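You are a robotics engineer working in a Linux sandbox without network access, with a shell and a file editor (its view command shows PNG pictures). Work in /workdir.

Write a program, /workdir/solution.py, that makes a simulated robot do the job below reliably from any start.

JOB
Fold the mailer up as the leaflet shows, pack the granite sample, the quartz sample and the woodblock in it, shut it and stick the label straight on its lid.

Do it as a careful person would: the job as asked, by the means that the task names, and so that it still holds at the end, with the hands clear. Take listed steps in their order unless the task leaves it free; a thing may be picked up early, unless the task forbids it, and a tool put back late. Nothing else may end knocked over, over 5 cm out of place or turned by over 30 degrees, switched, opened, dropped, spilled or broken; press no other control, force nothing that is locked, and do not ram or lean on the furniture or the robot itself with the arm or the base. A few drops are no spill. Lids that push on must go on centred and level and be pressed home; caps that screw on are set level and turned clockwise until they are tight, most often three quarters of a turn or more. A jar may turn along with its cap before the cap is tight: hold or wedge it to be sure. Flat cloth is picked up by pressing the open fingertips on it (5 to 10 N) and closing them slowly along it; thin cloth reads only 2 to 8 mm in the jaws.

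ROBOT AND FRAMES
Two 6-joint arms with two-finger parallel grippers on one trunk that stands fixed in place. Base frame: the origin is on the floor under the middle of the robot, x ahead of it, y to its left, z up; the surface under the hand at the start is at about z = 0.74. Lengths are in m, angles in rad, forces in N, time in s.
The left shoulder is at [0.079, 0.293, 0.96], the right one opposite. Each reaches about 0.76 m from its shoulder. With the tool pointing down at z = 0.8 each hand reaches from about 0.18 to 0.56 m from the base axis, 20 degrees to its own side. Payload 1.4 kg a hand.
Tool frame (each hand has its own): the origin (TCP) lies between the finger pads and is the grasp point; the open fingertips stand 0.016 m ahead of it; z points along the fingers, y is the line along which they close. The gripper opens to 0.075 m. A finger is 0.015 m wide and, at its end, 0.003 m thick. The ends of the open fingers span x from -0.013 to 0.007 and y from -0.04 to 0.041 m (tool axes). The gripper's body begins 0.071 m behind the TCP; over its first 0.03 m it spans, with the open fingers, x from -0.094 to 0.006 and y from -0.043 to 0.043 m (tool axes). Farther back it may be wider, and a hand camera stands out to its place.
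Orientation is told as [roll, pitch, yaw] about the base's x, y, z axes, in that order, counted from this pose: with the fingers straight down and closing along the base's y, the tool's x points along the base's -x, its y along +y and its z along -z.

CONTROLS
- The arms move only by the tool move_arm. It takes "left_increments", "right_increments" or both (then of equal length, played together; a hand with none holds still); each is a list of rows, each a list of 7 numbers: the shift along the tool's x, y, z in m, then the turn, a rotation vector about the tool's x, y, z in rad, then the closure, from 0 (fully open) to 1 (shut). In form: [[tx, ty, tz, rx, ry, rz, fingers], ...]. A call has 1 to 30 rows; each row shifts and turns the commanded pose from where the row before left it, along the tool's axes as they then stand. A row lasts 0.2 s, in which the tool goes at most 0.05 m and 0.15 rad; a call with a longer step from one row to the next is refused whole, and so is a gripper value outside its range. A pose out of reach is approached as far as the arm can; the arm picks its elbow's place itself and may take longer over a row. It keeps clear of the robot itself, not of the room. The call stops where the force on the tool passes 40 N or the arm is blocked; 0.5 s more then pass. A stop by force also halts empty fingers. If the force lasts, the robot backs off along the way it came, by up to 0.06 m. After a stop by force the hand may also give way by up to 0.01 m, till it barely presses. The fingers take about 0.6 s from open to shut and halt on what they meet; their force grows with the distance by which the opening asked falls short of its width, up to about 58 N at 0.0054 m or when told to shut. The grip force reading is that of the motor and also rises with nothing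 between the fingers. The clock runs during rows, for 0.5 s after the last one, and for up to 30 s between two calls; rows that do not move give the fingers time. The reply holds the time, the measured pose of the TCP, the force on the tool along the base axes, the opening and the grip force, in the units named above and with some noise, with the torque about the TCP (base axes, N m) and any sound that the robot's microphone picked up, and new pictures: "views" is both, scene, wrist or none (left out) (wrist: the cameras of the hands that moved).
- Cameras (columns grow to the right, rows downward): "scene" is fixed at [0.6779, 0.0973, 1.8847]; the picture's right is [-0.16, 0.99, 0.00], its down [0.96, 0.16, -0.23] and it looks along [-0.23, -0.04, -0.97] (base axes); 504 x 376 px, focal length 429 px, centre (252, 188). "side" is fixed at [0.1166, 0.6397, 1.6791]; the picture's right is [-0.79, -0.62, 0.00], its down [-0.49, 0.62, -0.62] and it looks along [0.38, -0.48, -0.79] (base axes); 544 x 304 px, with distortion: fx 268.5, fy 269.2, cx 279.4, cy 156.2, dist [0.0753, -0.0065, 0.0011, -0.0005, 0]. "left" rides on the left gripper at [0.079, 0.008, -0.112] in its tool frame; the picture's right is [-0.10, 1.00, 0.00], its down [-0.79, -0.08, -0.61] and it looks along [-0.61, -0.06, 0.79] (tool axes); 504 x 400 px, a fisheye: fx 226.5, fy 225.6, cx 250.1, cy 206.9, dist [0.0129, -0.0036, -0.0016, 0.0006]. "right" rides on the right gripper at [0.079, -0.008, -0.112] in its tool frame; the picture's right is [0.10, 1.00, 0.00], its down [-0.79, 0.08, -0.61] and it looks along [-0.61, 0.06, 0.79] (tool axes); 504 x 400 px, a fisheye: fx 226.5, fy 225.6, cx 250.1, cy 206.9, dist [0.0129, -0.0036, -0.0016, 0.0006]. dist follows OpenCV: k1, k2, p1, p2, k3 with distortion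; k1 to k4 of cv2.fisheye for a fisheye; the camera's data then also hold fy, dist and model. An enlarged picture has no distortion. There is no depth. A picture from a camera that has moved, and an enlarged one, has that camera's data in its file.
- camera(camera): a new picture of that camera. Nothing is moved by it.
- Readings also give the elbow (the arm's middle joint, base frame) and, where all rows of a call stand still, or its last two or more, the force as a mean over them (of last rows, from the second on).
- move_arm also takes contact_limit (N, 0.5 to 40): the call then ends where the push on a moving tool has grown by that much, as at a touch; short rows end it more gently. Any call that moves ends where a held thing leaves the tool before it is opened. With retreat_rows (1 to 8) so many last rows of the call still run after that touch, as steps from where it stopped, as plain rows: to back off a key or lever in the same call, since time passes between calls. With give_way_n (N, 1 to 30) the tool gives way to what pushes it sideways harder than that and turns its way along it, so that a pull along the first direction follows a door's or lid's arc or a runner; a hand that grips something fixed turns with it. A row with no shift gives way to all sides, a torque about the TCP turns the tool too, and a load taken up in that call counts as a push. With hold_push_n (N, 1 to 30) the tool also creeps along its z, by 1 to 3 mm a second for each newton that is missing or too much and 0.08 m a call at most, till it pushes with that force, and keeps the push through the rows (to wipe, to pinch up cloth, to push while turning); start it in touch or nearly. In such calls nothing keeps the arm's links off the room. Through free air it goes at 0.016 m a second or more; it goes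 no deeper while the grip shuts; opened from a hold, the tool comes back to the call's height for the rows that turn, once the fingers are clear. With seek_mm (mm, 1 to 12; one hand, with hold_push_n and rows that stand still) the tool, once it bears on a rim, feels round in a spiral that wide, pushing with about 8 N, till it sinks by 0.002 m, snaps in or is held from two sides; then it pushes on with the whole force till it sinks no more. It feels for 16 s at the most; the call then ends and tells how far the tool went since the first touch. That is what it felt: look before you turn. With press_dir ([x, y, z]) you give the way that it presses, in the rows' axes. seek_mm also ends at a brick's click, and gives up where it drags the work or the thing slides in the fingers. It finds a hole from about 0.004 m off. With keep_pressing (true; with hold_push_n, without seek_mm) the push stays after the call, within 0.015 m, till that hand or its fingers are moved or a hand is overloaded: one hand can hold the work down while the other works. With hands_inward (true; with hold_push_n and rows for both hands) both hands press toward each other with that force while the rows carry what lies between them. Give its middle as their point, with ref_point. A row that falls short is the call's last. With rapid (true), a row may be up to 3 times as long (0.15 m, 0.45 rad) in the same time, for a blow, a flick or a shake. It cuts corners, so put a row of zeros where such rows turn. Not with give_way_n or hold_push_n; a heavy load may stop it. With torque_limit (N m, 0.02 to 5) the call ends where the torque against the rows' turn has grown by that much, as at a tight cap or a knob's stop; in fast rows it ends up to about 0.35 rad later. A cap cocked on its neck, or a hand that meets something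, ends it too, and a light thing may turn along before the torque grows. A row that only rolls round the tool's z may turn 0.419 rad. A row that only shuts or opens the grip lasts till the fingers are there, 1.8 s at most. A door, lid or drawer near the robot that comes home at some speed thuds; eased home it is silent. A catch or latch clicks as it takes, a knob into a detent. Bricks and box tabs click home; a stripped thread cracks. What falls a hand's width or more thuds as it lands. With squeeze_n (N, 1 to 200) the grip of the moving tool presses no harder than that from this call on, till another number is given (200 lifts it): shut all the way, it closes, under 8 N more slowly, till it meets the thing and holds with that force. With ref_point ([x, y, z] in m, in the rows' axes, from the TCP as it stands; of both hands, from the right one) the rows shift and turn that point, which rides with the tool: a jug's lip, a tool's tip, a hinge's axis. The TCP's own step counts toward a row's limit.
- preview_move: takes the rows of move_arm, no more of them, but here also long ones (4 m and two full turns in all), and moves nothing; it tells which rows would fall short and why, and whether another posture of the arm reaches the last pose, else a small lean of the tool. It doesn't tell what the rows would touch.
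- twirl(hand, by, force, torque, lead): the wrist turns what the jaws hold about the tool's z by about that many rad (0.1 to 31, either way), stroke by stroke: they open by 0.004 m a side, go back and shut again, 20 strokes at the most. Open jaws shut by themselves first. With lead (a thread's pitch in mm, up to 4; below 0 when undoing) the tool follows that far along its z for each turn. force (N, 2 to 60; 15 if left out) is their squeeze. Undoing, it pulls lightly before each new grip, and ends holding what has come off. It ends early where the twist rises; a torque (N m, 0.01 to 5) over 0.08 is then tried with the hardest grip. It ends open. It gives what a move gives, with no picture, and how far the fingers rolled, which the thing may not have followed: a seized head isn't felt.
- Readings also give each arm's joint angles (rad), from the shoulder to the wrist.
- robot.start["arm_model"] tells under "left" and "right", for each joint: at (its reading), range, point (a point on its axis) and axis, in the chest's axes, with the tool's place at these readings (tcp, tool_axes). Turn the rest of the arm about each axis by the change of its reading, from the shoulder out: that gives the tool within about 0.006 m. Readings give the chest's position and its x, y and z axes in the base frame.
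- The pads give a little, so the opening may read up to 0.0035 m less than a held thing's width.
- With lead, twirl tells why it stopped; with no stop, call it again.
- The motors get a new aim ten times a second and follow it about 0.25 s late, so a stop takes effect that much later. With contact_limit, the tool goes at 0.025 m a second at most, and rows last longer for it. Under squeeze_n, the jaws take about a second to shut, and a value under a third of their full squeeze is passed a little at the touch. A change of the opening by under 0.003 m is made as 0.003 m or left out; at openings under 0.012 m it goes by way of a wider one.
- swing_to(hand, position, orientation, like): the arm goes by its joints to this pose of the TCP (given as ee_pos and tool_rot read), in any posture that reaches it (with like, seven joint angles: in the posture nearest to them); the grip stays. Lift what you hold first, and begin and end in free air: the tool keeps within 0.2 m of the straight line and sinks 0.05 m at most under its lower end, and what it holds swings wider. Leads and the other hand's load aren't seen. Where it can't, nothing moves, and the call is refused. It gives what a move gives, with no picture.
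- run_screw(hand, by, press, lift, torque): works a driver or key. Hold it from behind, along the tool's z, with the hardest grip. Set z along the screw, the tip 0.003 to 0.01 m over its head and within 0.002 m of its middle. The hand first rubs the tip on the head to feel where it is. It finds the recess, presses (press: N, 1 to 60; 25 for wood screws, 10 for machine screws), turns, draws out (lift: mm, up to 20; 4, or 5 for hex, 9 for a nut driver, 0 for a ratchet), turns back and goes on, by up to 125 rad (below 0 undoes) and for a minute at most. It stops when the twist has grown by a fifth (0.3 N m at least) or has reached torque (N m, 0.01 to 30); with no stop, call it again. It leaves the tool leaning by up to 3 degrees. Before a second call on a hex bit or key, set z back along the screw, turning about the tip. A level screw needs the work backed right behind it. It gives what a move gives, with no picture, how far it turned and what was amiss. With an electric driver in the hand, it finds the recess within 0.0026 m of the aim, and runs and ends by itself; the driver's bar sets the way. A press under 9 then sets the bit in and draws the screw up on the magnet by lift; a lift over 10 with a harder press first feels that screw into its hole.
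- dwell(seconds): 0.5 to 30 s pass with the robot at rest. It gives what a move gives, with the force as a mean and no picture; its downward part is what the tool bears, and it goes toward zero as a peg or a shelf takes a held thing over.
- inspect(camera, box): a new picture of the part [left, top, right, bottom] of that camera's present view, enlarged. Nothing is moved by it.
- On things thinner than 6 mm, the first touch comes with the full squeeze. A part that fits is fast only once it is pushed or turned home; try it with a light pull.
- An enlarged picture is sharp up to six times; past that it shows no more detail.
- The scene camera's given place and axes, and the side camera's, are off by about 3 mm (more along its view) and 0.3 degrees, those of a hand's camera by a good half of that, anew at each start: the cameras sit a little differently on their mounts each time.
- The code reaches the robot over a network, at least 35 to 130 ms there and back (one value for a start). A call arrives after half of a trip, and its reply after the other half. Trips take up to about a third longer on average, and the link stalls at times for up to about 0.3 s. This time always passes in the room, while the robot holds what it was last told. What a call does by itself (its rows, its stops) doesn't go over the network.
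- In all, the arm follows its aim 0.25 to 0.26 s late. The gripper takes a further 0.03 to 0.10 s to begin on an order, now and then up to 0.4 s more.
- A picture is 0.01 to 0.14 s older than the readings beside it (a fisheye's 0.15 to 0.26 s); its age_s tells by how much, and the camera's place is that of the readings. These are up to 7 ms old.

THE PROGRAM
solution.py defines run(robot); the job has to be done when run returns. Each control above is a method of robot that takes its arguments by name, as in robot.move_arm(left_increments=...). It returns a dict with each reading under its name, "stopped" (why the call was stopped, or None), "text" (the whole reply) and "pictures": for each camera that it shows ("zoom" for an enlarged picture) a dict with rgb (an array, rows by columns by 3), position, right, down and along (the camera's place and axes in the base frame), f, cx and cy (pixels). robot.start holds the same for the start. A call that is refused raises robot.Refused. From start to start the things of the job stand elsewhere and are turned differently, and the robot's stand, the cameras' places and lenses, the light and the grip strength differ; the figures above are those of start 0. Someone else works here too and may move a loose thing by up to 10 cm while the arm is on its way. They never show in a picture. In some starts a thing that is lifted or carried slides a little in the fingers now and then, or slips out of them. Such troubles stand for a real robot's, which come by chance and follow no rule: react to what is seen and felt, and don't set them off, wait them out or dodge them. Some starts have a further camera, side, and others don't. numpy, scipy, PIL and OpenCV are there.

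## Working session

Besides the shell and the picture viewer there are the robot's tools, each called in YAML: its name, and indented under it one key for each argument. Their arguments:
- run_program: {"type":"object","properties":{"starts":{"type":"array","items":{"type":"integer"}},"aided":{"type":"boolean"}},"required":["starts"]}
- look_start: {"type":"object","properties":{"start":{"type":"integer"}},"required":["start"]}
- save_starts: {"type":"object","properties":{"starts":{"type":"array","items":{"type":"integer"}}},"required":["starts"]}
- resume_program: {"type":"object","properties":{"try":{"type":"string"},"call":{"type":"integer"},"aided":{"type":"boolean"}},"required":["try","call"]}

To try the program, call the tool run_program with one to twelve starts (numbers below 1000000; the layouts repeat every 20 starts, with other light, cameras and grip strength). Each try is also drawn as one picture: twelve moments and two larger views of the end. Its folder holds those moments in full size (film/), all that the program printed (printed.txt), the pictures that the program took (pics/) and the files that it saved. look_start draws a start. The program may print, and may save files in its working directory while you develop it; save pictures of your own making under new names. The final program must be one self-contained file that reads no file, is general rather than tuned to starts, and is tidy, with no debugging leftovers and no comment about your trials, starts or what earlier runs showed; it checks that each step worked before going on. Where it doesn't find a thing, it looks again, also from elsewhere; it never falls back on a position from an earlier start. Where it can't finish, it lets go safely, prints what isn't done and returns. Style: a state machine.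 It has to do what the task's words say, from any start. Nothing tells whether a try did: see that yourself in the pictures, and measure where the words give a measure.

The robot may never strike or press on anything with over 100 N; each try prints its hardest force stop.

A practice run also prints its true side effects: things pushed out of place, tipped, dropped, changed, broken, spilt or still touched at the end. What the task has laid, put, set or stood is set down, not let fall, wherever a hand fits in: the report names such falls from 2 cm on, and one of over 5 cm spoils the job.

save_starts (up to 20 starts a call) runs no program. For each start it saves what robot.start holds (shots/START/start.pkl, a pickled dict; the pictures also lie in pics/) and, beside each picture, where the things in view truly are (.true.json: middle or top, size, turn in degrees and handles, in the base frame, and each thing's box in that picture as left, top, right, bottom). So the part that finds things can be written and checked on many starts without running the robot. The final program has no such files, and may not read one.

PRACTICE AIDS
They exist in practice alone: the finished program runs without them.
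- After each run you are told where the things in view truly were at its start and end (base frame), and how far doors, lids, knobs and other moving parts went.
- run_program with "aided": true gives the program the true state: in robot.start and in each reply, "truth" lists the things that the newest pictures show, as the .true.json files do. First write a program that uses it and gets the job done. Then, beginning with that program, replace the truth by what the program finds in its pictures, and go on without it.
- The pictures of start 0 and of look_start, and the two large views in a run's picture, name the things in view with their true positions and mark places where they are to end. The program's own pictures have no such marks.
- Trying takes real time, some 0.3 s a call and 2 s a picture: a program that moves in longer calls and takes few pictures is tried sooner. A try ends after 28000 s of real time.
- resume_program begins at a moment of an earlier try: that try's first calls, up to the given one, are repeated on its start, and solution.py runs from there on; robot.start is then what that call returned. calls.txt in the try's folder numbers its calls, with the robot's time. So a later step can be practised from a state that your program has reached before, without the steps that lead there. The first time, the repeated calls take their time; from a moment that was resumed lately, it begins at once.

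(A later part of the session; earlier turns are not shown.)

```bash
cd /workdir; ls; ls src tools runs | head -100; wc -l src/*.py dev.py
```

```text
dev.py
exp
old
pics
runs
shots
solution.py
src
start0
tools
view
runs:
002_start4
003_start2
004_start2
005_start2
006_start12
006_start17
006_start2
007_start12
007_start2
007_start8
008_start12
008_start17
008_start2
009_start12
009_start17
009_start2
010_start12
010_start17
010_start2
010_start8
011_start12
011_start17
011_start2
011_start3
011_start8
012_start12
012_start17
012_start2
012_start8
013_start12
013_start17
013_start2
014_start1
014_start12
014_start18
014_start2
014_start5
014_start8
015_start17
015_start2
015_start3
016_start1
016_start17
016_start18
016_start2
017_start1
017_start18
017_start2
018_start2
019_start2
020_start2
021_start2
022_start2
023_start2
024_start2
025_start2
026_start2
027_start2
028_start2
029_start2
030_start2
031_start2
032_start2
033_start2
034_start2

src:
a_kin.py
b_cam.py
c_model.py
d_track.py
e_rig.py
g_work.py
h_job.py

tools:
body.py
build.py
cal.py
common.py
dry.py
geo.py
lg.sh
mont.py
pose.py
see.py
  102 src/a_kin.py
   55 src/b_cam.py
  125 src/c_model.py
  133 src/d_track.py
  270 src/e_rig.py
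  113 src/g_work.py
  332 src/h_job.py
  107 dev.py
 1237 total
```

```bash
cd /workdir; cat src/a_kin.py src/b_cam.py src/c_model.py
```

```text
import math

import cv2
import numpy as np
from scipy.spatial.transform import Rotation

DOWN = np.diag([-1.0, 1.0, -1.0])
EX, EY, EZ = np.eye(3)
SIDE = {"left": 1.0, "right": -1.0}
Q_LOW = np.array([-2.58309, -1.53589, 0.03491, -1.53589, 0.03491, -2.05949])
Q_HIGH = np.array([3.01942, 2.05949, 3.05433, 1.53589, 3.10669, 2.05949])
Q_ZERO = np.array([0, 0, math.pi / 2, 0, math.pi / 2, 0])


def unit(v):
    v = np.asarray(v, float)
    return v / np.linalg.norm(v)


def rot(axis, angle):
    x, y, z = axis
    c, s = math.cos(angle), math.sin(angle)
    k = 1 - c
    return np.array([[c + x * x * k, x * y * k - z * s, x * z * k + y * s],
                     [x * y * k + z * s, c + y * y * k, y * z * k - x * s],
                     [x * z * k - y * s, y * z * k + x * s, c + z * z * k]])


def rotvec(R):
    return Rotation.from_matrix(R).as_rotvec()


def from_rotvec(v):
    a = np.linalg.norm(v)
    return rot(v / a, a) if a > 1e-12 else np.eye(3)


def from_rpy(rpy):
    return Rotation.from_euler("xyz", rpy).as_matrix() @ DOWN


def tool(heading, tilt=0.0, lean=0.0):
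    """The tool pointing down with its bulk toward `heading`, tilted back from it and leaning to its right (degrees)."""
    return rot(EZ, math.radians(heading)) @ rot(EY, -math.radians(tilt)) @ rot(EX, math.radians(lean)) @ DOWN


def cos_sin(degrees):
    return math.cos(math.radians(degrees)), math.sin(math.radians(degrees))


def wrap(angle):
    return (angle + math.pi) % (2 * math.pi) - math.pi


def chain(hand, q):
    """Joint points, joint axes and the tool's pose (base frame) for six joint angles."""
    s = SIDE[hand]
    points = np.array([[0.06, 0, 0], [0.08, 0, 0], [0.08, 0, 0.264], [0.325, 0, 0.324],
                       [0.399, 0, 0.324], [0.4343, 0, 0.324], [0.5654, 0, 0.28]])
    axes = np.array([[0, 0, -s], [0, 1, 0], [0, 1, 0], [0, 1, 0], [0, 0, s], [-s, 0, 0]], float)
    R, p = np.eye(3), np.array([0.06, 0.3 * s, 0.96])
    P, A = [], []
    for j in range(6):
        P.append(p)
        A.append(R @ axes[j])
        R = R @ rot(axes[j], q[j] - Q_ZERO[j])
        p = p + R @ (points[j + 1] - points[j])
    return np.array(P), np.array(A), p, R @ np.array([[0, 0, 1.0], [0, 1, 0], [-1, 0, 0]])


def solve_arm(hand, p, R):
    """The elbow-up joint angles for a tool pose, or None where the wrist is out of reach."""
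    s = SIDE[hand]
    z = R[:, 2]
    w = p - 0.044 * R[:, 0] - 0.1664 * z - np.array([0.06, 0.3 * s, 0.96])
    turn = math.atan2(w[1], w[0])
    B = rot(EZ, -turn)
    w, z, y = B @ w, B @ z, B @ R[:, 1]
    pitch = math.atan2(-z[2], z[0])
    if pitch < -math.pi / 2:
        pitch += 2 * math.pi
    swing = math.asin(max(-1.0, min(1.0, z[1])))
    y = (rot(EY, pitch) @ rot(EZ, swing)).T @ y
    roll = math.atan2(y[2], y[1])
    x, h = w[0] - 0.02 - 0.074 * math.cos(pitch), w[2] + 0.074 * math.sin(pitch)
    upper, fore, d = 0.264, math.hypot(0.245, 0.06), math.hypot(x, h)
    c = (d * d - upper * upper - fore * fore) / (2 * upper * fore)
    if abs(c) > 1:
        return None
    bend = math.acos(c)
    q2 = math.atan2(x, h) - math.atan2(fore * math.sin(bend), upper + fore * c)
    q3 = bend + math.atan2(0.06, 0.245)
    q4 = pitch - q2 - (q3 - math.pi / 2)
    return np.array([-s * turn, q2, q3, q4, math.pi / 2 + s * swing, -s * roll])


def margin(hand, p, R):
    """How far (rad) the nearest joint stays from its stop at this pose; below 0 it is out of reach."""
    q = solve_arm(hand, p, R)
    if q is None:
        return -9.0
    return float(min((q - Q_LOW).min(), (Q_HIGH - q).min(), q[2] - 0.3))


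class Picture:
    """One camera picture with its projection."""

    def __init__(self, data):
        self.rgb = np.asarray(data["rgb"])
        self.position = np.array(data["position"], float)
        self.axes = np.array([data["right"], data["down"], data["along"]], float)
        self.f = np.array([data["f"], data.get("fy", data["f"])], float)
        self.centre = np.array([data["cx"], data["cy"]], float) - 0.5
        self.dist = np.array(data.get("dist", [0] * 5), float)
        self.model = data.get("model", "pinhole")

    def project(self, points):
        c = (np.asarray(points, float) - self.position) @ self.axes.T
        x, y, z = c[..., 0], c[..., 1], c[..., 2]
        k = self.dist
        if self.model == "fisheye":
            r = np.maximum(np.hypot(x, y), 1e-9)
            t = np.arctan2(r, z)
            t2 = t * t
            s = t * (1 + t2 * (k[0] + t2 * (k[1] + t2 * (k[2] + t2 * k[3])))) / r
            x, y = x * s, y * s
        else:
            z = np.maximum(z, 1e-3)
            x, y = x / z, y / z
            r2 = np.minimum(x * x + y * y, 4.0)
            s = 1 + r2 * (k[0] + r2 * (k[1] + r2 * k[4]))
            x, y = (x * s + 2 * k[2] * x * y + k[3] * (r2 + 2 * x * x),
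                    y * s + 2 * k[3] * x * y + k[2] * (r2 + 2 * y * y))
        return np.stack([x, y], -1) * self.f + self.centre

    def rays(self, pixels):
        n = (np.asarray(pixels, float).reshape(-1, 2) - self.centre) / self.f
        k = self.dist
        if self.model == "fisheye":
            d = np.maximum(np.hypot(n[:, 0], n[:, 1]), 1e-9)
            t = d.copy()
            for _ in range(8):
                t2 = t * t
                t = d / (1 + t2 * (k[0] + t2 * (k[1] + t2 * (k[2] + t2 * k[3]))))
            c = np.c_[n * (np.sin(t) / d)[:, None], np.cos(t)]
        else:
            n = cv2.undistortPoints(n[:, None], np.eye(3), k)[:, 0]
            c = np.c_[n, np.ones(len(n))]
        return c @ self.axes

    def on_level(self, pixels, z):
        r = self.rays(pixels)
        return self.position + r * ((z - self.position[2]) / r[:, 2])[:, None]

    def sample(self, points, image=None):
        uv = self.project(points).astype(np.float32)
        return cv2.remap(self.rgb if image is None else image, uv[..., 0], uv[..., 1], cv2.INTER_LINEAR)

MM = 0.001
TABLE = 0.74
CARD = 3.0


def mirrored(half):
    return half + [(-u, v) for u, v in half[::-1] if u]


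def cut_pattern():
    """The blank's panels: parent, a point on the crease, the way out from it, and the outline (mm, lying flat).

    u runs to the mailer's right, v from its front wall to its lid. Left and right are those of a person before it."""
    ear = [(99.8, 62.5), (151, 62.5), (155, 66.5), (155, 104), (130, 118.5), (99.8, 120.5)]
    panels = {
        "floor": (None, (0, 0), (0, 0), mirrored([(103.3, -59), (103.3, 59)])),
        "front": ("floor", (0, -59), (0, -1),
                  mirrored([(0, -111), (5.5, -112.5), (9.5, -116.5), (11, -122), (99.8, -122), (99.8, -59)])),
        "back": ("floor", (0, 59), (0, 1), mirrored([(99.8, 59), (99.8, 122)])),
        "lid": ("back", (0, 122), (0, 1), mirrored([(92, 122), (92, 236.4)])),
        "tuck": ("lid", (0, 236.4), (0, 1),
                 mirrored([(87.5, 236.4), (87.5, 272), (86, 280), (81, 287.5), (74, 292.5), (65, 294)]))}
    for side, s in (("left", -1), ("right", 1)):
        for name, parent, outline in (
                ("front ear", "front", [(u, -v) for u, v in ear]),
                ("back ear", "back", ear),
                ("outer", "floor", [(103.3, -59), (110, -60.5), (166.3, -60.5), (166.3, 60.5), (110, 60.5), (103.3, 59)]),
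                ("top", side + " outer", [(166.3, -56.5), (173.2, -56.5), (173.2, 56.5), (166.3, 56.5)]),
                ("inner", side + " top", [(173.2, -56.5), (234.5, -53.5), (234.5, -42), (237.5, -41), (237.5, -21),
                                          (234.5, -20), (234.5, 20), (237.5, 21), (237.5, 41), (234.5, 42),
                                          (234.5, 53.5), (173.2, 56.5)]),
                ("wing", "lid", [(92, 125), (100, 126.5), (110, 131), (120, 139), (130, 150), (138, 161),
                                 (146.5, 174), (146.5, 211.5), (92, 230)])):
            panels[side + " " + name] = (parent, (s * outline[0][0], 0), (s, 0), [(s * u, v) for u, v in outline])
    return panels


PANELS = cut_pattern()
NAMES = list(PANELS)
SLOTS = [[(a * u, b * v) for u, v in ((94.5, 18.5), (94.5, 43.5), (99.2, 43.5), (99.2, 18.5))]
         for a in (-1, 1) for b in (-1, 1)]


def pattern_map():
    """The flat blank as a picture of panel numbers, four pixels to the millimetre."""
    image = np.full((1800, 2000), 255, np.uint8)
    for number, outline in [(i, PANELS[n][3]) for i, n in enumerate(NAMES)] + [(255, s) for s in SLOTS]:
        cv2.fillPoly(image, [np.round((np.array(outline) + (250, 140)) * 4).astype(np.int32)], number)
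    return image


PATTERN = pattern_map()


def panel_at(uv):
    """The number of the panel at these places (mm) of the flat blank, 255 beside it."""
    ij = np.clip(np.nan_to_num(np.round((uv + (250, 140)) * 4)), 0, (1999, 1799)).astype(int)
    return PATTERN[ij[..., 1], ij[..., 0]]


def rim_samples(spacing=3.0):
    """Points along every panel's outline: panel number, place (mm) and outward direction."""
    out = []
    for number, outline in [(i, PANELS[n][3]) for i, n in enumerate(NAMES)] + [(0, s) for s in SLOTS]:
        corners = np.array(outline, float)
        for a, b in zip(corners, np.roll(corners, -1, 0)):
            length = np.linalg.norm(b - a)
            normal = np.array([b[1] - a[1], a[0] - b[0]]) / length
            if panel_at((a + b) / 2 - 0.8 * normal) != number:
                normal = -normal
            count = int(length / spacing - 0.4)
            out += [(number, *(a + (b - a) * (k + 1) / (count + 1)), *normal) for k in range(count)]
    out = np.array(out)
    return out[:, 0].astype(int), out[:, 1:3], out[:, 3:5]


RIM_PANEL, RIM_PLACE, RIM_OUT = rim_samples()


def lineage(name):
    return [] if name == "floor" else lineage(PANELS[name][0]) + [name]


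class Mailer:
    """Where the mailer's floor lies and how far (degrees) each panel is folded."""

    def __init__(self, p, R, angles=None):
        self.p, self.R = np.array(p, float), np.array(R, float)
        self.angles = dict.fromkeys(NAMES[1:], 0.0)
        self.angles.update(angles or {})

    @classmethod
    def lying(cls, x, y, yaw, angles=None):
        return cls((x, y, TABLE), rot(EZ, yaw), angles)

    @property
    def yaw(self):
        return math.atan2(self.R[1, 0], self.R[0, 0])

    def folded(self, angles):
        return Mailer(self.p, self.R, {**self.angles, **angles})

    def at(self, u, v, z):
        return self.p + self.R @ np.array([u, v, z]) * MM

    def frames(self):
        """For each panel the turn and shift that take its flat middle plane (m) into the base frame."""
        frames = {"floor": (self.R, self.at(0, 0, CARD / 2))}
        for name in NAMES[1:]:
            parent, crease, out, _ = PANELS[name]
            R, p = frames[parent]
            turned = R @ rot((out[1], -out[0], 0), math.radians(self.angles[name]))
            frames[name] = (turned, p + (R - turned)[:, :2] @ crease * MM)
        return frames

    def covers(self, origin, rays):
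        """Which panel each ray meets first (255 for none), and after what length."""
        nearest, depth = np.full(len(rays), 255), np.full(len(rays), np.inf)
        for number, (R, p) in enumerate(self.frames().values()):
            o, d = (origin - p) @ R / MM, rays @ R
            length = -o[2] / np.where(np.abs(d[:, 2]) < 1e-9, 1e-9, d[:, 2])
            hit = (panel_at(o[:2] + length[:, None] * d[:, :2]) == number) & (length > 0) & (length * MM < depth)
            nearest[hit], depth[hit] = number, length[hit] * MM
        return nearest, depth
```

```bash
cd /workdir; cat src/e_rig.py src/g_work.py
```

```text
TIP = 0.016
OPEN = 0.075
STIFFNESS = np.array([88.0, 78.0, 82.0, 10.5, 10.2, 10.5])
FLEX = np.array([0.0026, 0.0007, 0.0013, 0.007, 0.008, 0.0126])
FRICTION = np.radians([0.15, 0.4, 0.45, 0.35, 0.2, 0.15])
NO_PUSH = np.zeros(3)


class Trouble(Exception):
    """A step could not be carried out as planned."""


def cross_matrix(v):
    return np.cross(np.eye(3), v)


class Arm:
    """One arm: how it truly stands for its readings, and what to command for a wanted pose and push.

    An aim is a dict: `at`, the place of the fingertips (of one of them with `pad` = +-1); `tool`, the tool's axes;
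    `gap`, the opening; `push`, the force that the tips are to exert."""

    def __init__(self, hand, reading):
        self.hand = hand
        self.home = solve_arm(hand, np.array([0.38, 0.3 * SIDE[hand], 0.85]), DOWN)
        self.set_errors(np.zeros(15))
        self.reading, self.aim = reading, {"pad": 0, "push": NO_PUSH, "gap": reading[hand + "_width"]}
        self.let_be()
        (p, R), camera = self.commanded, Picture(reading["pictures"][hand])
        self.camera = R.T @ (camera.position - p), camera.axes @ R

    def set_errors(self, errors):
        """The joints' offsets, the camera's shift and turn on its mount, and the tool's shift at the home pose."""
        self.offsets, self.mount = errors[:6], errors[6:12]
        self.shift = errors[12:] + chain(self.hand, self.home)[2] - chain(self.hand, self.home + self.offsets)[2]

    def let_be(self):
        """Takes the present pose as the commanded one, as the robot does after a stop."""
        self.commanded = self.read_pose
        self.aim = {**self.aim, "at": self.tip, "tool": self.pose[1], "push": NO_PUSH}
        self.drag = np.zeros(6)

    @property
    def read_pose(self):
        return np.array(self.reading[self.hand + "_ee_pos"]), from_rpy(self.reading[self.hand + "_tool_rot"])

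    @property
    def angles(self):
        """The joint readings; the tool's pose tells them more steadily, except near a straight elbow."""
        read, q = np.delete(np.array(self.reading[self.hand + "_joint angles"]), 2), solve_arm(self.hand, *self.read_pose)
        return q if q is not None and np.abs(q - read).max() < 0.03 else read

    @property
    def width(self):
        return self.reading[self.hand + "_width"]

    @property
    def push(self):
        return -np.array(self.reading.get(self.hand + "_mean force", self.reading[self.hand + "_wrist_force"]))

    @property
    def true_angles(self):
        points, axes, p, _ = chain(self.hand, self.angles)
        load = self.push if np.any(self.aim["push"]) else NO_PUSH
        return self.angles + self.offsets - FLEX * (np.cross(axes, p - points) @ load)

    @property
    def pose(self):
        _, _, p, R = chain(self.hand, self.true_angles)
        return p + self.shift, R

    @property
    def tip(self):
        p, R = self.pose
        return p + R @ self.tip_offset(self.aim)

    @staticmethod
    def tip_offset(aim):
        return np.array([0, aim["pad"] * aim["gap"] / 2, TIP])

    def tcp(self, aim):
        return aim["at"] - aim["tool"] @ self.tip_offset(aim), aim["tool"]

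    def joints(self, aim):
        p, R = self.tcp(aim)
        return solve_arm(self.hand, p - self.shift, R)

    def steps(self, way, start=None):
        """The aims of a way, one for each row. `pace` (m) and `rows` in a waypoint slow its stretch down."""
        a, out = start or self.aim, []
        for point in way:
            b = {key: point.get(key, a[key]) for key in a}
            a = {**a, "pad": b["pad"], "at": self.tcp(a)[0] + a["tool"] @ self.tip_offset({**a, "pad": b["pad"]})}
            b["at"] = point.get("at", a["at"])
            turn = rotvec(a["tool"].T @ b["tool"])
            if np.linalg.norm(turn) > 2:
                turn = max(turn, turn - 2 * math.pi * unit(turn), key=lambda t: margin(
                    self.hand, (self.tcp(a)[0] + self.tcp(b)[0]) / 2, a["tool"] @ from_rotvec(t / 2)))
            first, last = self.joints(a), self.joints(b)
            count = math.ceil(max(point.get("rows", 1), np.linalg.norm(b["at"] - a["at"]) / point.get("pace", 0.03),
                                  np.linalg.norm(turn) / 0.12, np.linalg.norm(b["push"] - a["push"]) / 6,
                                  0 if first is None or last is None else np.abs(last - first).max() / 0.14,
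                                  abs(b["gap"] - a["gap"]) / 0.025) - 1e-9)
            for t in np.arange(1, count + 1) / count:
                out.append({**{key: a[key] + (b[key] - a[key]) * t for key in ("at", "gap", "push")},
                            "tool": a["tool"] @ from_rotvec(turn * t), "pad": b["pad"]})
            a = b
        return out

    def room(self, aims):
        """How far (rad) the joints stay from their stops through these aims."""
        return min(margin(self.hand, *self.tcp(aim)) for aim in aims)

    def commands(self, aims):
        """The poses to command for these aims, with the joints' offsets, give and friction allowed for."""
        out, drag = [], self.drag
        last = self.joints(self.aim)
        for aim in aims:
            q = self.joints(aim)
            if q is None:
                raise Trouble(f"the {self.hand} hand does not reach there")
            points, axes, _, _ = chain(self.hand, q)
            torque = np.cross(axes, aim["at"] - self.shift - points) @ aim["push"]
            drag = np.clip(drag + (0 if last is None else q - last) / 0.006, -1, 1)
            wanted = q - self.offsets + torque * (1 / STIFFNESS + FLEX) + drag * FRICTION
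            out.append((chain(self.hand, np.clip(wanted, Q_LOW + 0.03, Q_HIGH - 0.03))[2:], drag, aim))
            last = q
        return out

    def place_view(self, view, q):
        """Puts a hand camera's view where it truly was at these joint readings; returns how the errors move it."""
        points, axes, p, R = chain(self.hand, q + self.offsets)
        place = p + R @ (self.camera[0] + self.mount[:3])
        view.position, view.axes = place + self.shift, self.camera[1] @ from_rotvec(self.mount[3:]).T @ R.T
        home_points, home_axes, home, _ = chain(self.hand, self.home + self.offsets)
        moves = np.cross(axes, place - points) - np.cross(home_axes, home - home_points)
        return np.block([[moves.T, R, np.zeros((3, 3)), np.eye(3)], [axes.T, np.zeros((3, 3)), R, np.zeros((3, 3))]])


class Rig:
    """The robot's two arms and its cameras, all in the true base frame."""

    def __init__(self, robot):
        self.robot = robot
        self.arms = {hand: Arm(hand, robot.start) for hand in SIDE}
        self.scene_error = np.zeros(6)
        self.scene = None

    def take(self, reading):
        for arm in self.arms.values():
            arm.reading = reading

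    def move(self, ways, rest=0, **options):
        """Plays the hands' ways together, then `rest` rows that stand still. Returns False if it was stopped."""
        aims = {hand: self.arms[hand].steps(way) for hand, way in ways.items()}
        count = max(map(len, aims.values())) + rest
        plans = {hand: self.arms[hand].commands(a + a[-1:] * (count - len(a))) for hand, a in aims.items()}
        rows, poses = [], {hand: self.arms[hand].commanded for hand in ways}
        for i in range(count):
            steps = {hand: (plans[hand][i][0][0] - p, rotvec(R.T @ plans[hand][i][0][1])) for hand, (p, R) in poses.items()}
            parts = 1 + int(max(max(np.linalg.norm(s) / 0.049, np.linalg.norm(t) / 0.148) for s, t in steps.values()))
            for _ in range(parts):
                row = {}
                for hand, (shift, turn) in steps.items():
                    (p, R), (_, drag, aim) = poses[hand], plans[hand][i]
                    poses[hand] = p + shift / parts, R @ from_rotvec(turn / parts)
                    numbers = [*(R.T @ shift / parts), *(turn / parts), np.clip(1 - aim["gap"] / OPEN, 0, 1)]
                    row[hand] = [float(n) for n in numbers], poses[hand], drag, aim
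                rows.append(row)
        size = math.ceil(len(rows) / math.ceil(len(rows) / 30))
        for first in range(0, len(rows), size):
            chunk = rows[first:first + size]
            try:
                reply = self.robot.move_arm(**{h + "_increments": [r[h][0] for r in chunk] for h in ways}, **options)
            except self.robot.Refused as refusal:
                raise Trouble(f"a move was refused: {refusal}")
            self.take(reply)
            stopped = bool(reply["stopped"]) or "out of reach" in reply["text"]
            for hand in ways:
                arm = self.arms[hand]
                _, arm.commanded, arm.drag, arm.aim = chunk[-1][hand]
                if stopped:
                    arm.let_be()
            if stopped:
                return False
        return True

    def go(self, ways, rest=0, **options):
        """A move that has to run to its end."""
        if not self.move(ways, rest, **options):
            raise Trouble("a move was stopped on its way")

    def wait(self, seconds):
        self.take(self.robot.dwell(seconds=seconds))

    def snap(self, hand):
        """A picture of a hand's camera, taken with the arm at rest, and the joint readings that place it."""
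        arm = self.arms[hand]
        for _ in range(3):
            (p, R), view = arm.read_pose, View(self.robot.camera(camera=hand)["pictures"][hand])
            if np.linalg.norm(p + R @ arm.camera[0] - view.position) < 0.004:
                break
            self.wait(0.6)
        return view, arm.true_angles - arm.offsets

    def look(self, hand):
        view, q = self.snap(hand)
        self.arms[hand].place_view(view, q)
        return view

    def place_scene(self, view):
        view.position = view.nominal[0] + self.scene_error[:3]
        view.axes = view.nominal[1] @ from_rotvec(self.scene_error[3:]).T
        return view

    def overview(self, around=None, half=0.3):
        """A picture of the scene camera, enlarged around a place if one is given."""
        if around is None or self.scene is None:
            view = self.scene = View(self.robot.camera(camera="scene")["pictures"]["scene"])
        else:
            height, width = self.scene.red.shape
            size = half * self.scene.f[0] / np.linalg.norm(around - self.scene.position) * np.array([width / height, 1])
            middle = self.scene.project(around)
            box = np.clip(np.r_[middle - size, middle + size], 0, [width, height] * 2)
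            view = View(self.robot.inspect(camera="scene", box=[int(b) for b in box])["pictures"]["zoom"])
        view.nominal = view.position, view.axes
        return self.place_scene(view)

    def calibrate(self, shots, scene, blank):
        """Finds the arms' and the cameras' errors from pictures of the flat blank.

        Returns the blank and how many pictures the worse of the two hands has added."""
        arm_spread = np.r_[np.radians([0.7, 0.6, 0.7, 2.8, 2.2, 2.4]), [0.0016] * 3, [0.003] * 3, [0.003] * 3]
        prior = np.diag(1 / np.r_[arm_spread, arm_spread, [0.003] * 3, [0.004] * 3, 0.03, 0.03, 0.1] ** 2)
        noise = np.diag([0.0008] * 3 + [0.003] * 3) ** 2
        x, doubt, used = np.zeros(39), np.linalg.inv(prior), []
        start = np.array([*blank.p[:2], blank.yaw])
        for searches in ([(40, 28, 18, 12, 8, 5, 3), (16, 10, 6, 4, 3)], [(24, 14, 8, 5, 3), (8, 5, 3)], [(6, 4, 3, 3)]):
            knowledge, pull, used = prior.copy(), -prior @ x, []
            for hand, view, q in [("scene", scene, None)] + shots:
                H = np.zeros((6, 39))
                if hand == "scene":
                    self.place_scene(view)
                    H[:, 30:36] = np.eye(6)
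                else:
                    first = 15 * list(SIDE).index(hand)
                    H[:, first:first + 15] = self.arms[hand].place_view(view, q)
                H[:3] -= cross_matrix(blank.p - view.position) @ H[3:]
                H = -H
                H[[0, 1, 5], [36, 37, 38]] = 1
                spread = H @ doubt @ H.T + noise
                seen, told, agreeing = max((fit_mailer(view, blank, 4 * spread, reaches=r) for r in searches),
                                           key=lambda fit: fit[2])
                miss = np.r_[seen.p - blank.p, rotvec(seen.R @ blank.R.T)]
                blur = np.linalg.inv(told + np.eye(6))
                if agreeing >= 130:
                    weight = np.linalg.inv(blur + noise) / (1 + miss @ np.linalg.solve(blur + spread, miss) / 20)
                    knowledge += H.T @ weight @ H
                    pull += H.T @ weight @ miss
                    used.append(hand)
            doubt = np.linalg.inv(knowledge)
            x = x + doubt @ pull
            for arm, errors in zip(self.arms.values(), (x[:15], x[15:30])):
                arm.set_errors(errors)
            self.scene_error = x[30:36]
            blank = Mailer.lying(*(start + x[36:]))
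        for arm in self.arms.values():
            arm.aim = {**arm.aim, "at": arm.tip, "tool": arm.pose[1]}
        return blank, min(used.count(hand) for hand in SIDE)


OTHER = {"left": "right", "right": "left"}
SHOULDER = {hand: np.array([0.06, 0.3 * s, 0.96]) for hand, s in SIDE.items()}


def easy_tool(hand, at, least=0.0):
    """The tool as it reaches a place most easily: turned away from the shoulder, tilted more the farther it is."""
    x, y, _ = at - SHOULDER[hand]
    return tool(math.degrees(math.atan2(y, x)), max(least, np.interp(math.hypot(x, y), (0.38, 0.62), (0, 40))))


class Flap:
    """A panel that turns about its crease, from `out` toward `up`; all in the mailer's frame (mm, degrees, N)."""

    def __init__(self, crease, out, length, up=(0, 0, 1)):
        self.crease, self.out, self.up = np.array(crease, float), np.array(out, float), np.array(up, float)
        self.length = length

    def along(self, angle):
        c, s = cos_sin(angle)
        return self.out * c + self.up * s

    def at(self, angle, radius, behind=0.0):
        return self.crease + self.along(angle) * radius - self.along(angle + 90) * behind

    def push(self, angle, inward, onward):
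        return self.along(angle + 90) * onward - self.along(angle) * inward


def hand_up(pose):
    """The way from the fingertips to the wrist in the mailer's frame."""
    return -(rot(EZ, math.pi / 2) @ tool(*pose))[:, 2]


def blend(x, marks, values):
    return np.array([np.interp(x, marks, column) for column in zip(*values)])


def sweep(first, last, step):
    return np.linspace(first, last, math.ceil(abs(last - first) / step) + 1)


def land(u, v, z=CARD, push=4.0, over=110.0, **aim):
    """The way down onto a level surface, ending with a push on it."""
    return [dict(at=(u, v, over), push=(0, 0, 0), **aim), dict(at=(u, v, z + 14)), dict(at=(u, v, z - 1), pace=4),
            dict(push=(0, 0, -push))]


class Bench:
    """Moves and looks in the mailer's own frame.

    Ways are written for the right hand as the one that acts and the left as its helper, in mm, degrees and N,
    with the tool as (heading, tilt, lean) and a heading of 0 toward the lid. For the left hand they are mirrored."""

    def __init__(self, robot):
        self.rig = Rig(robot)
        self.arms = self.rig.arms
        self.mailer = None
        self.hand = "right"

    def to_base(self, point):
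        flip, out = np.array([-SIDE[self.hand], 1, 1]), dict(point)
        if "at" in point:
            out["at"] = self.mailer.at(*flip * point["at"])
        if "push" in point:
            out["push"] = self.mailer.R @ (flip * point["push"])
        if "tool" in point:
            R = point["tool"] if np.ndim(point["tool"]) == 2 else tool(*point["tool"])
            mirror = np.diag([1, flip[0], 1])
            out["tool"] = self.mailer.R @ rot(EZ, math.pi / 2) @ mirror @ R @ mirror
        for key, factor in (("pad", int(flip[0])), ("gap", MM), ("pace", MM)):
            if key in point:
                out[key] = point[key] * factor
        return out

    def ways(self, act, helper):
        return {hand: [self.to_base(p) for p in way]
                for hand, way in ((self.hand, act), (OTHER[self.hand], helper)) if way}

    def work(self, act=(), helper=(), rest=0, **options):
        self.rig.go(self.ways(act, helper), rest, **options)

    def place_of(self, hand):
        """Where a hand's fingertips are, as the ways name places."""
        return (self.arms[hand].tip - self.mailer.p) @ self.mailer.R / MM * (-SIDE[self.hand], 1, 1)

    def aim_of(self, hand):
        return (self.arms[hand].aim["at"] - self.mailer.p) @ self.mailer.R / MM * (-SIDE[self.hand], 1, 1)

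    def lift_off(self, hand, height=110.0):
        """The way straight up from wherever the hand is."""
        u, v, z = self.aim_of(hand)
        return [dict(push=(0, 0, 0)), dict(at=(u, v, max(z, height)))]

    def park(self, *hands):
        """Takes hands up and back to their own sides, out of the scene camera's way."""
        ways = {}
        for hand in hands:
            at = self.arms[hand].aim["at"]
            ways[hand] = [dict(push=NO_PUSH), dict(at=np.r_[at[:2], max(at[2], 0.88)], pace=0.04),
                          dict(at=np.array([0.21, 0.46 * SIDE[hand], 0.93]), tool=tool(40 * SIDE[hand]), pad=0, pace=0.04)]
        self.rig.go(ways)

    def observe(self, hand=None, expect=None, spread=8.0):
        """Finds the mailer anew in a picture, and the angles of the panels that `expect` has guesses for."""
        view = self.rig.look(hand) if hand else self.rig.overview(self.mailer.at(0, 47, 0))
        expect = expect or {}
        doubt = np.diag([0.008, 0.008, 0.001, 0.003, 0.003, 0.04]) ** 2
        seen, _, agreeing = fit_mailer(view, self.mailer.folded(expect), doubt, dict.fromkeys(expect, spread))
        if agreeing >= 40:
            self.mailer = Mailer(seen.p, rot(EZ, seen.yaw), seen.angles)
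        return agreeing
```

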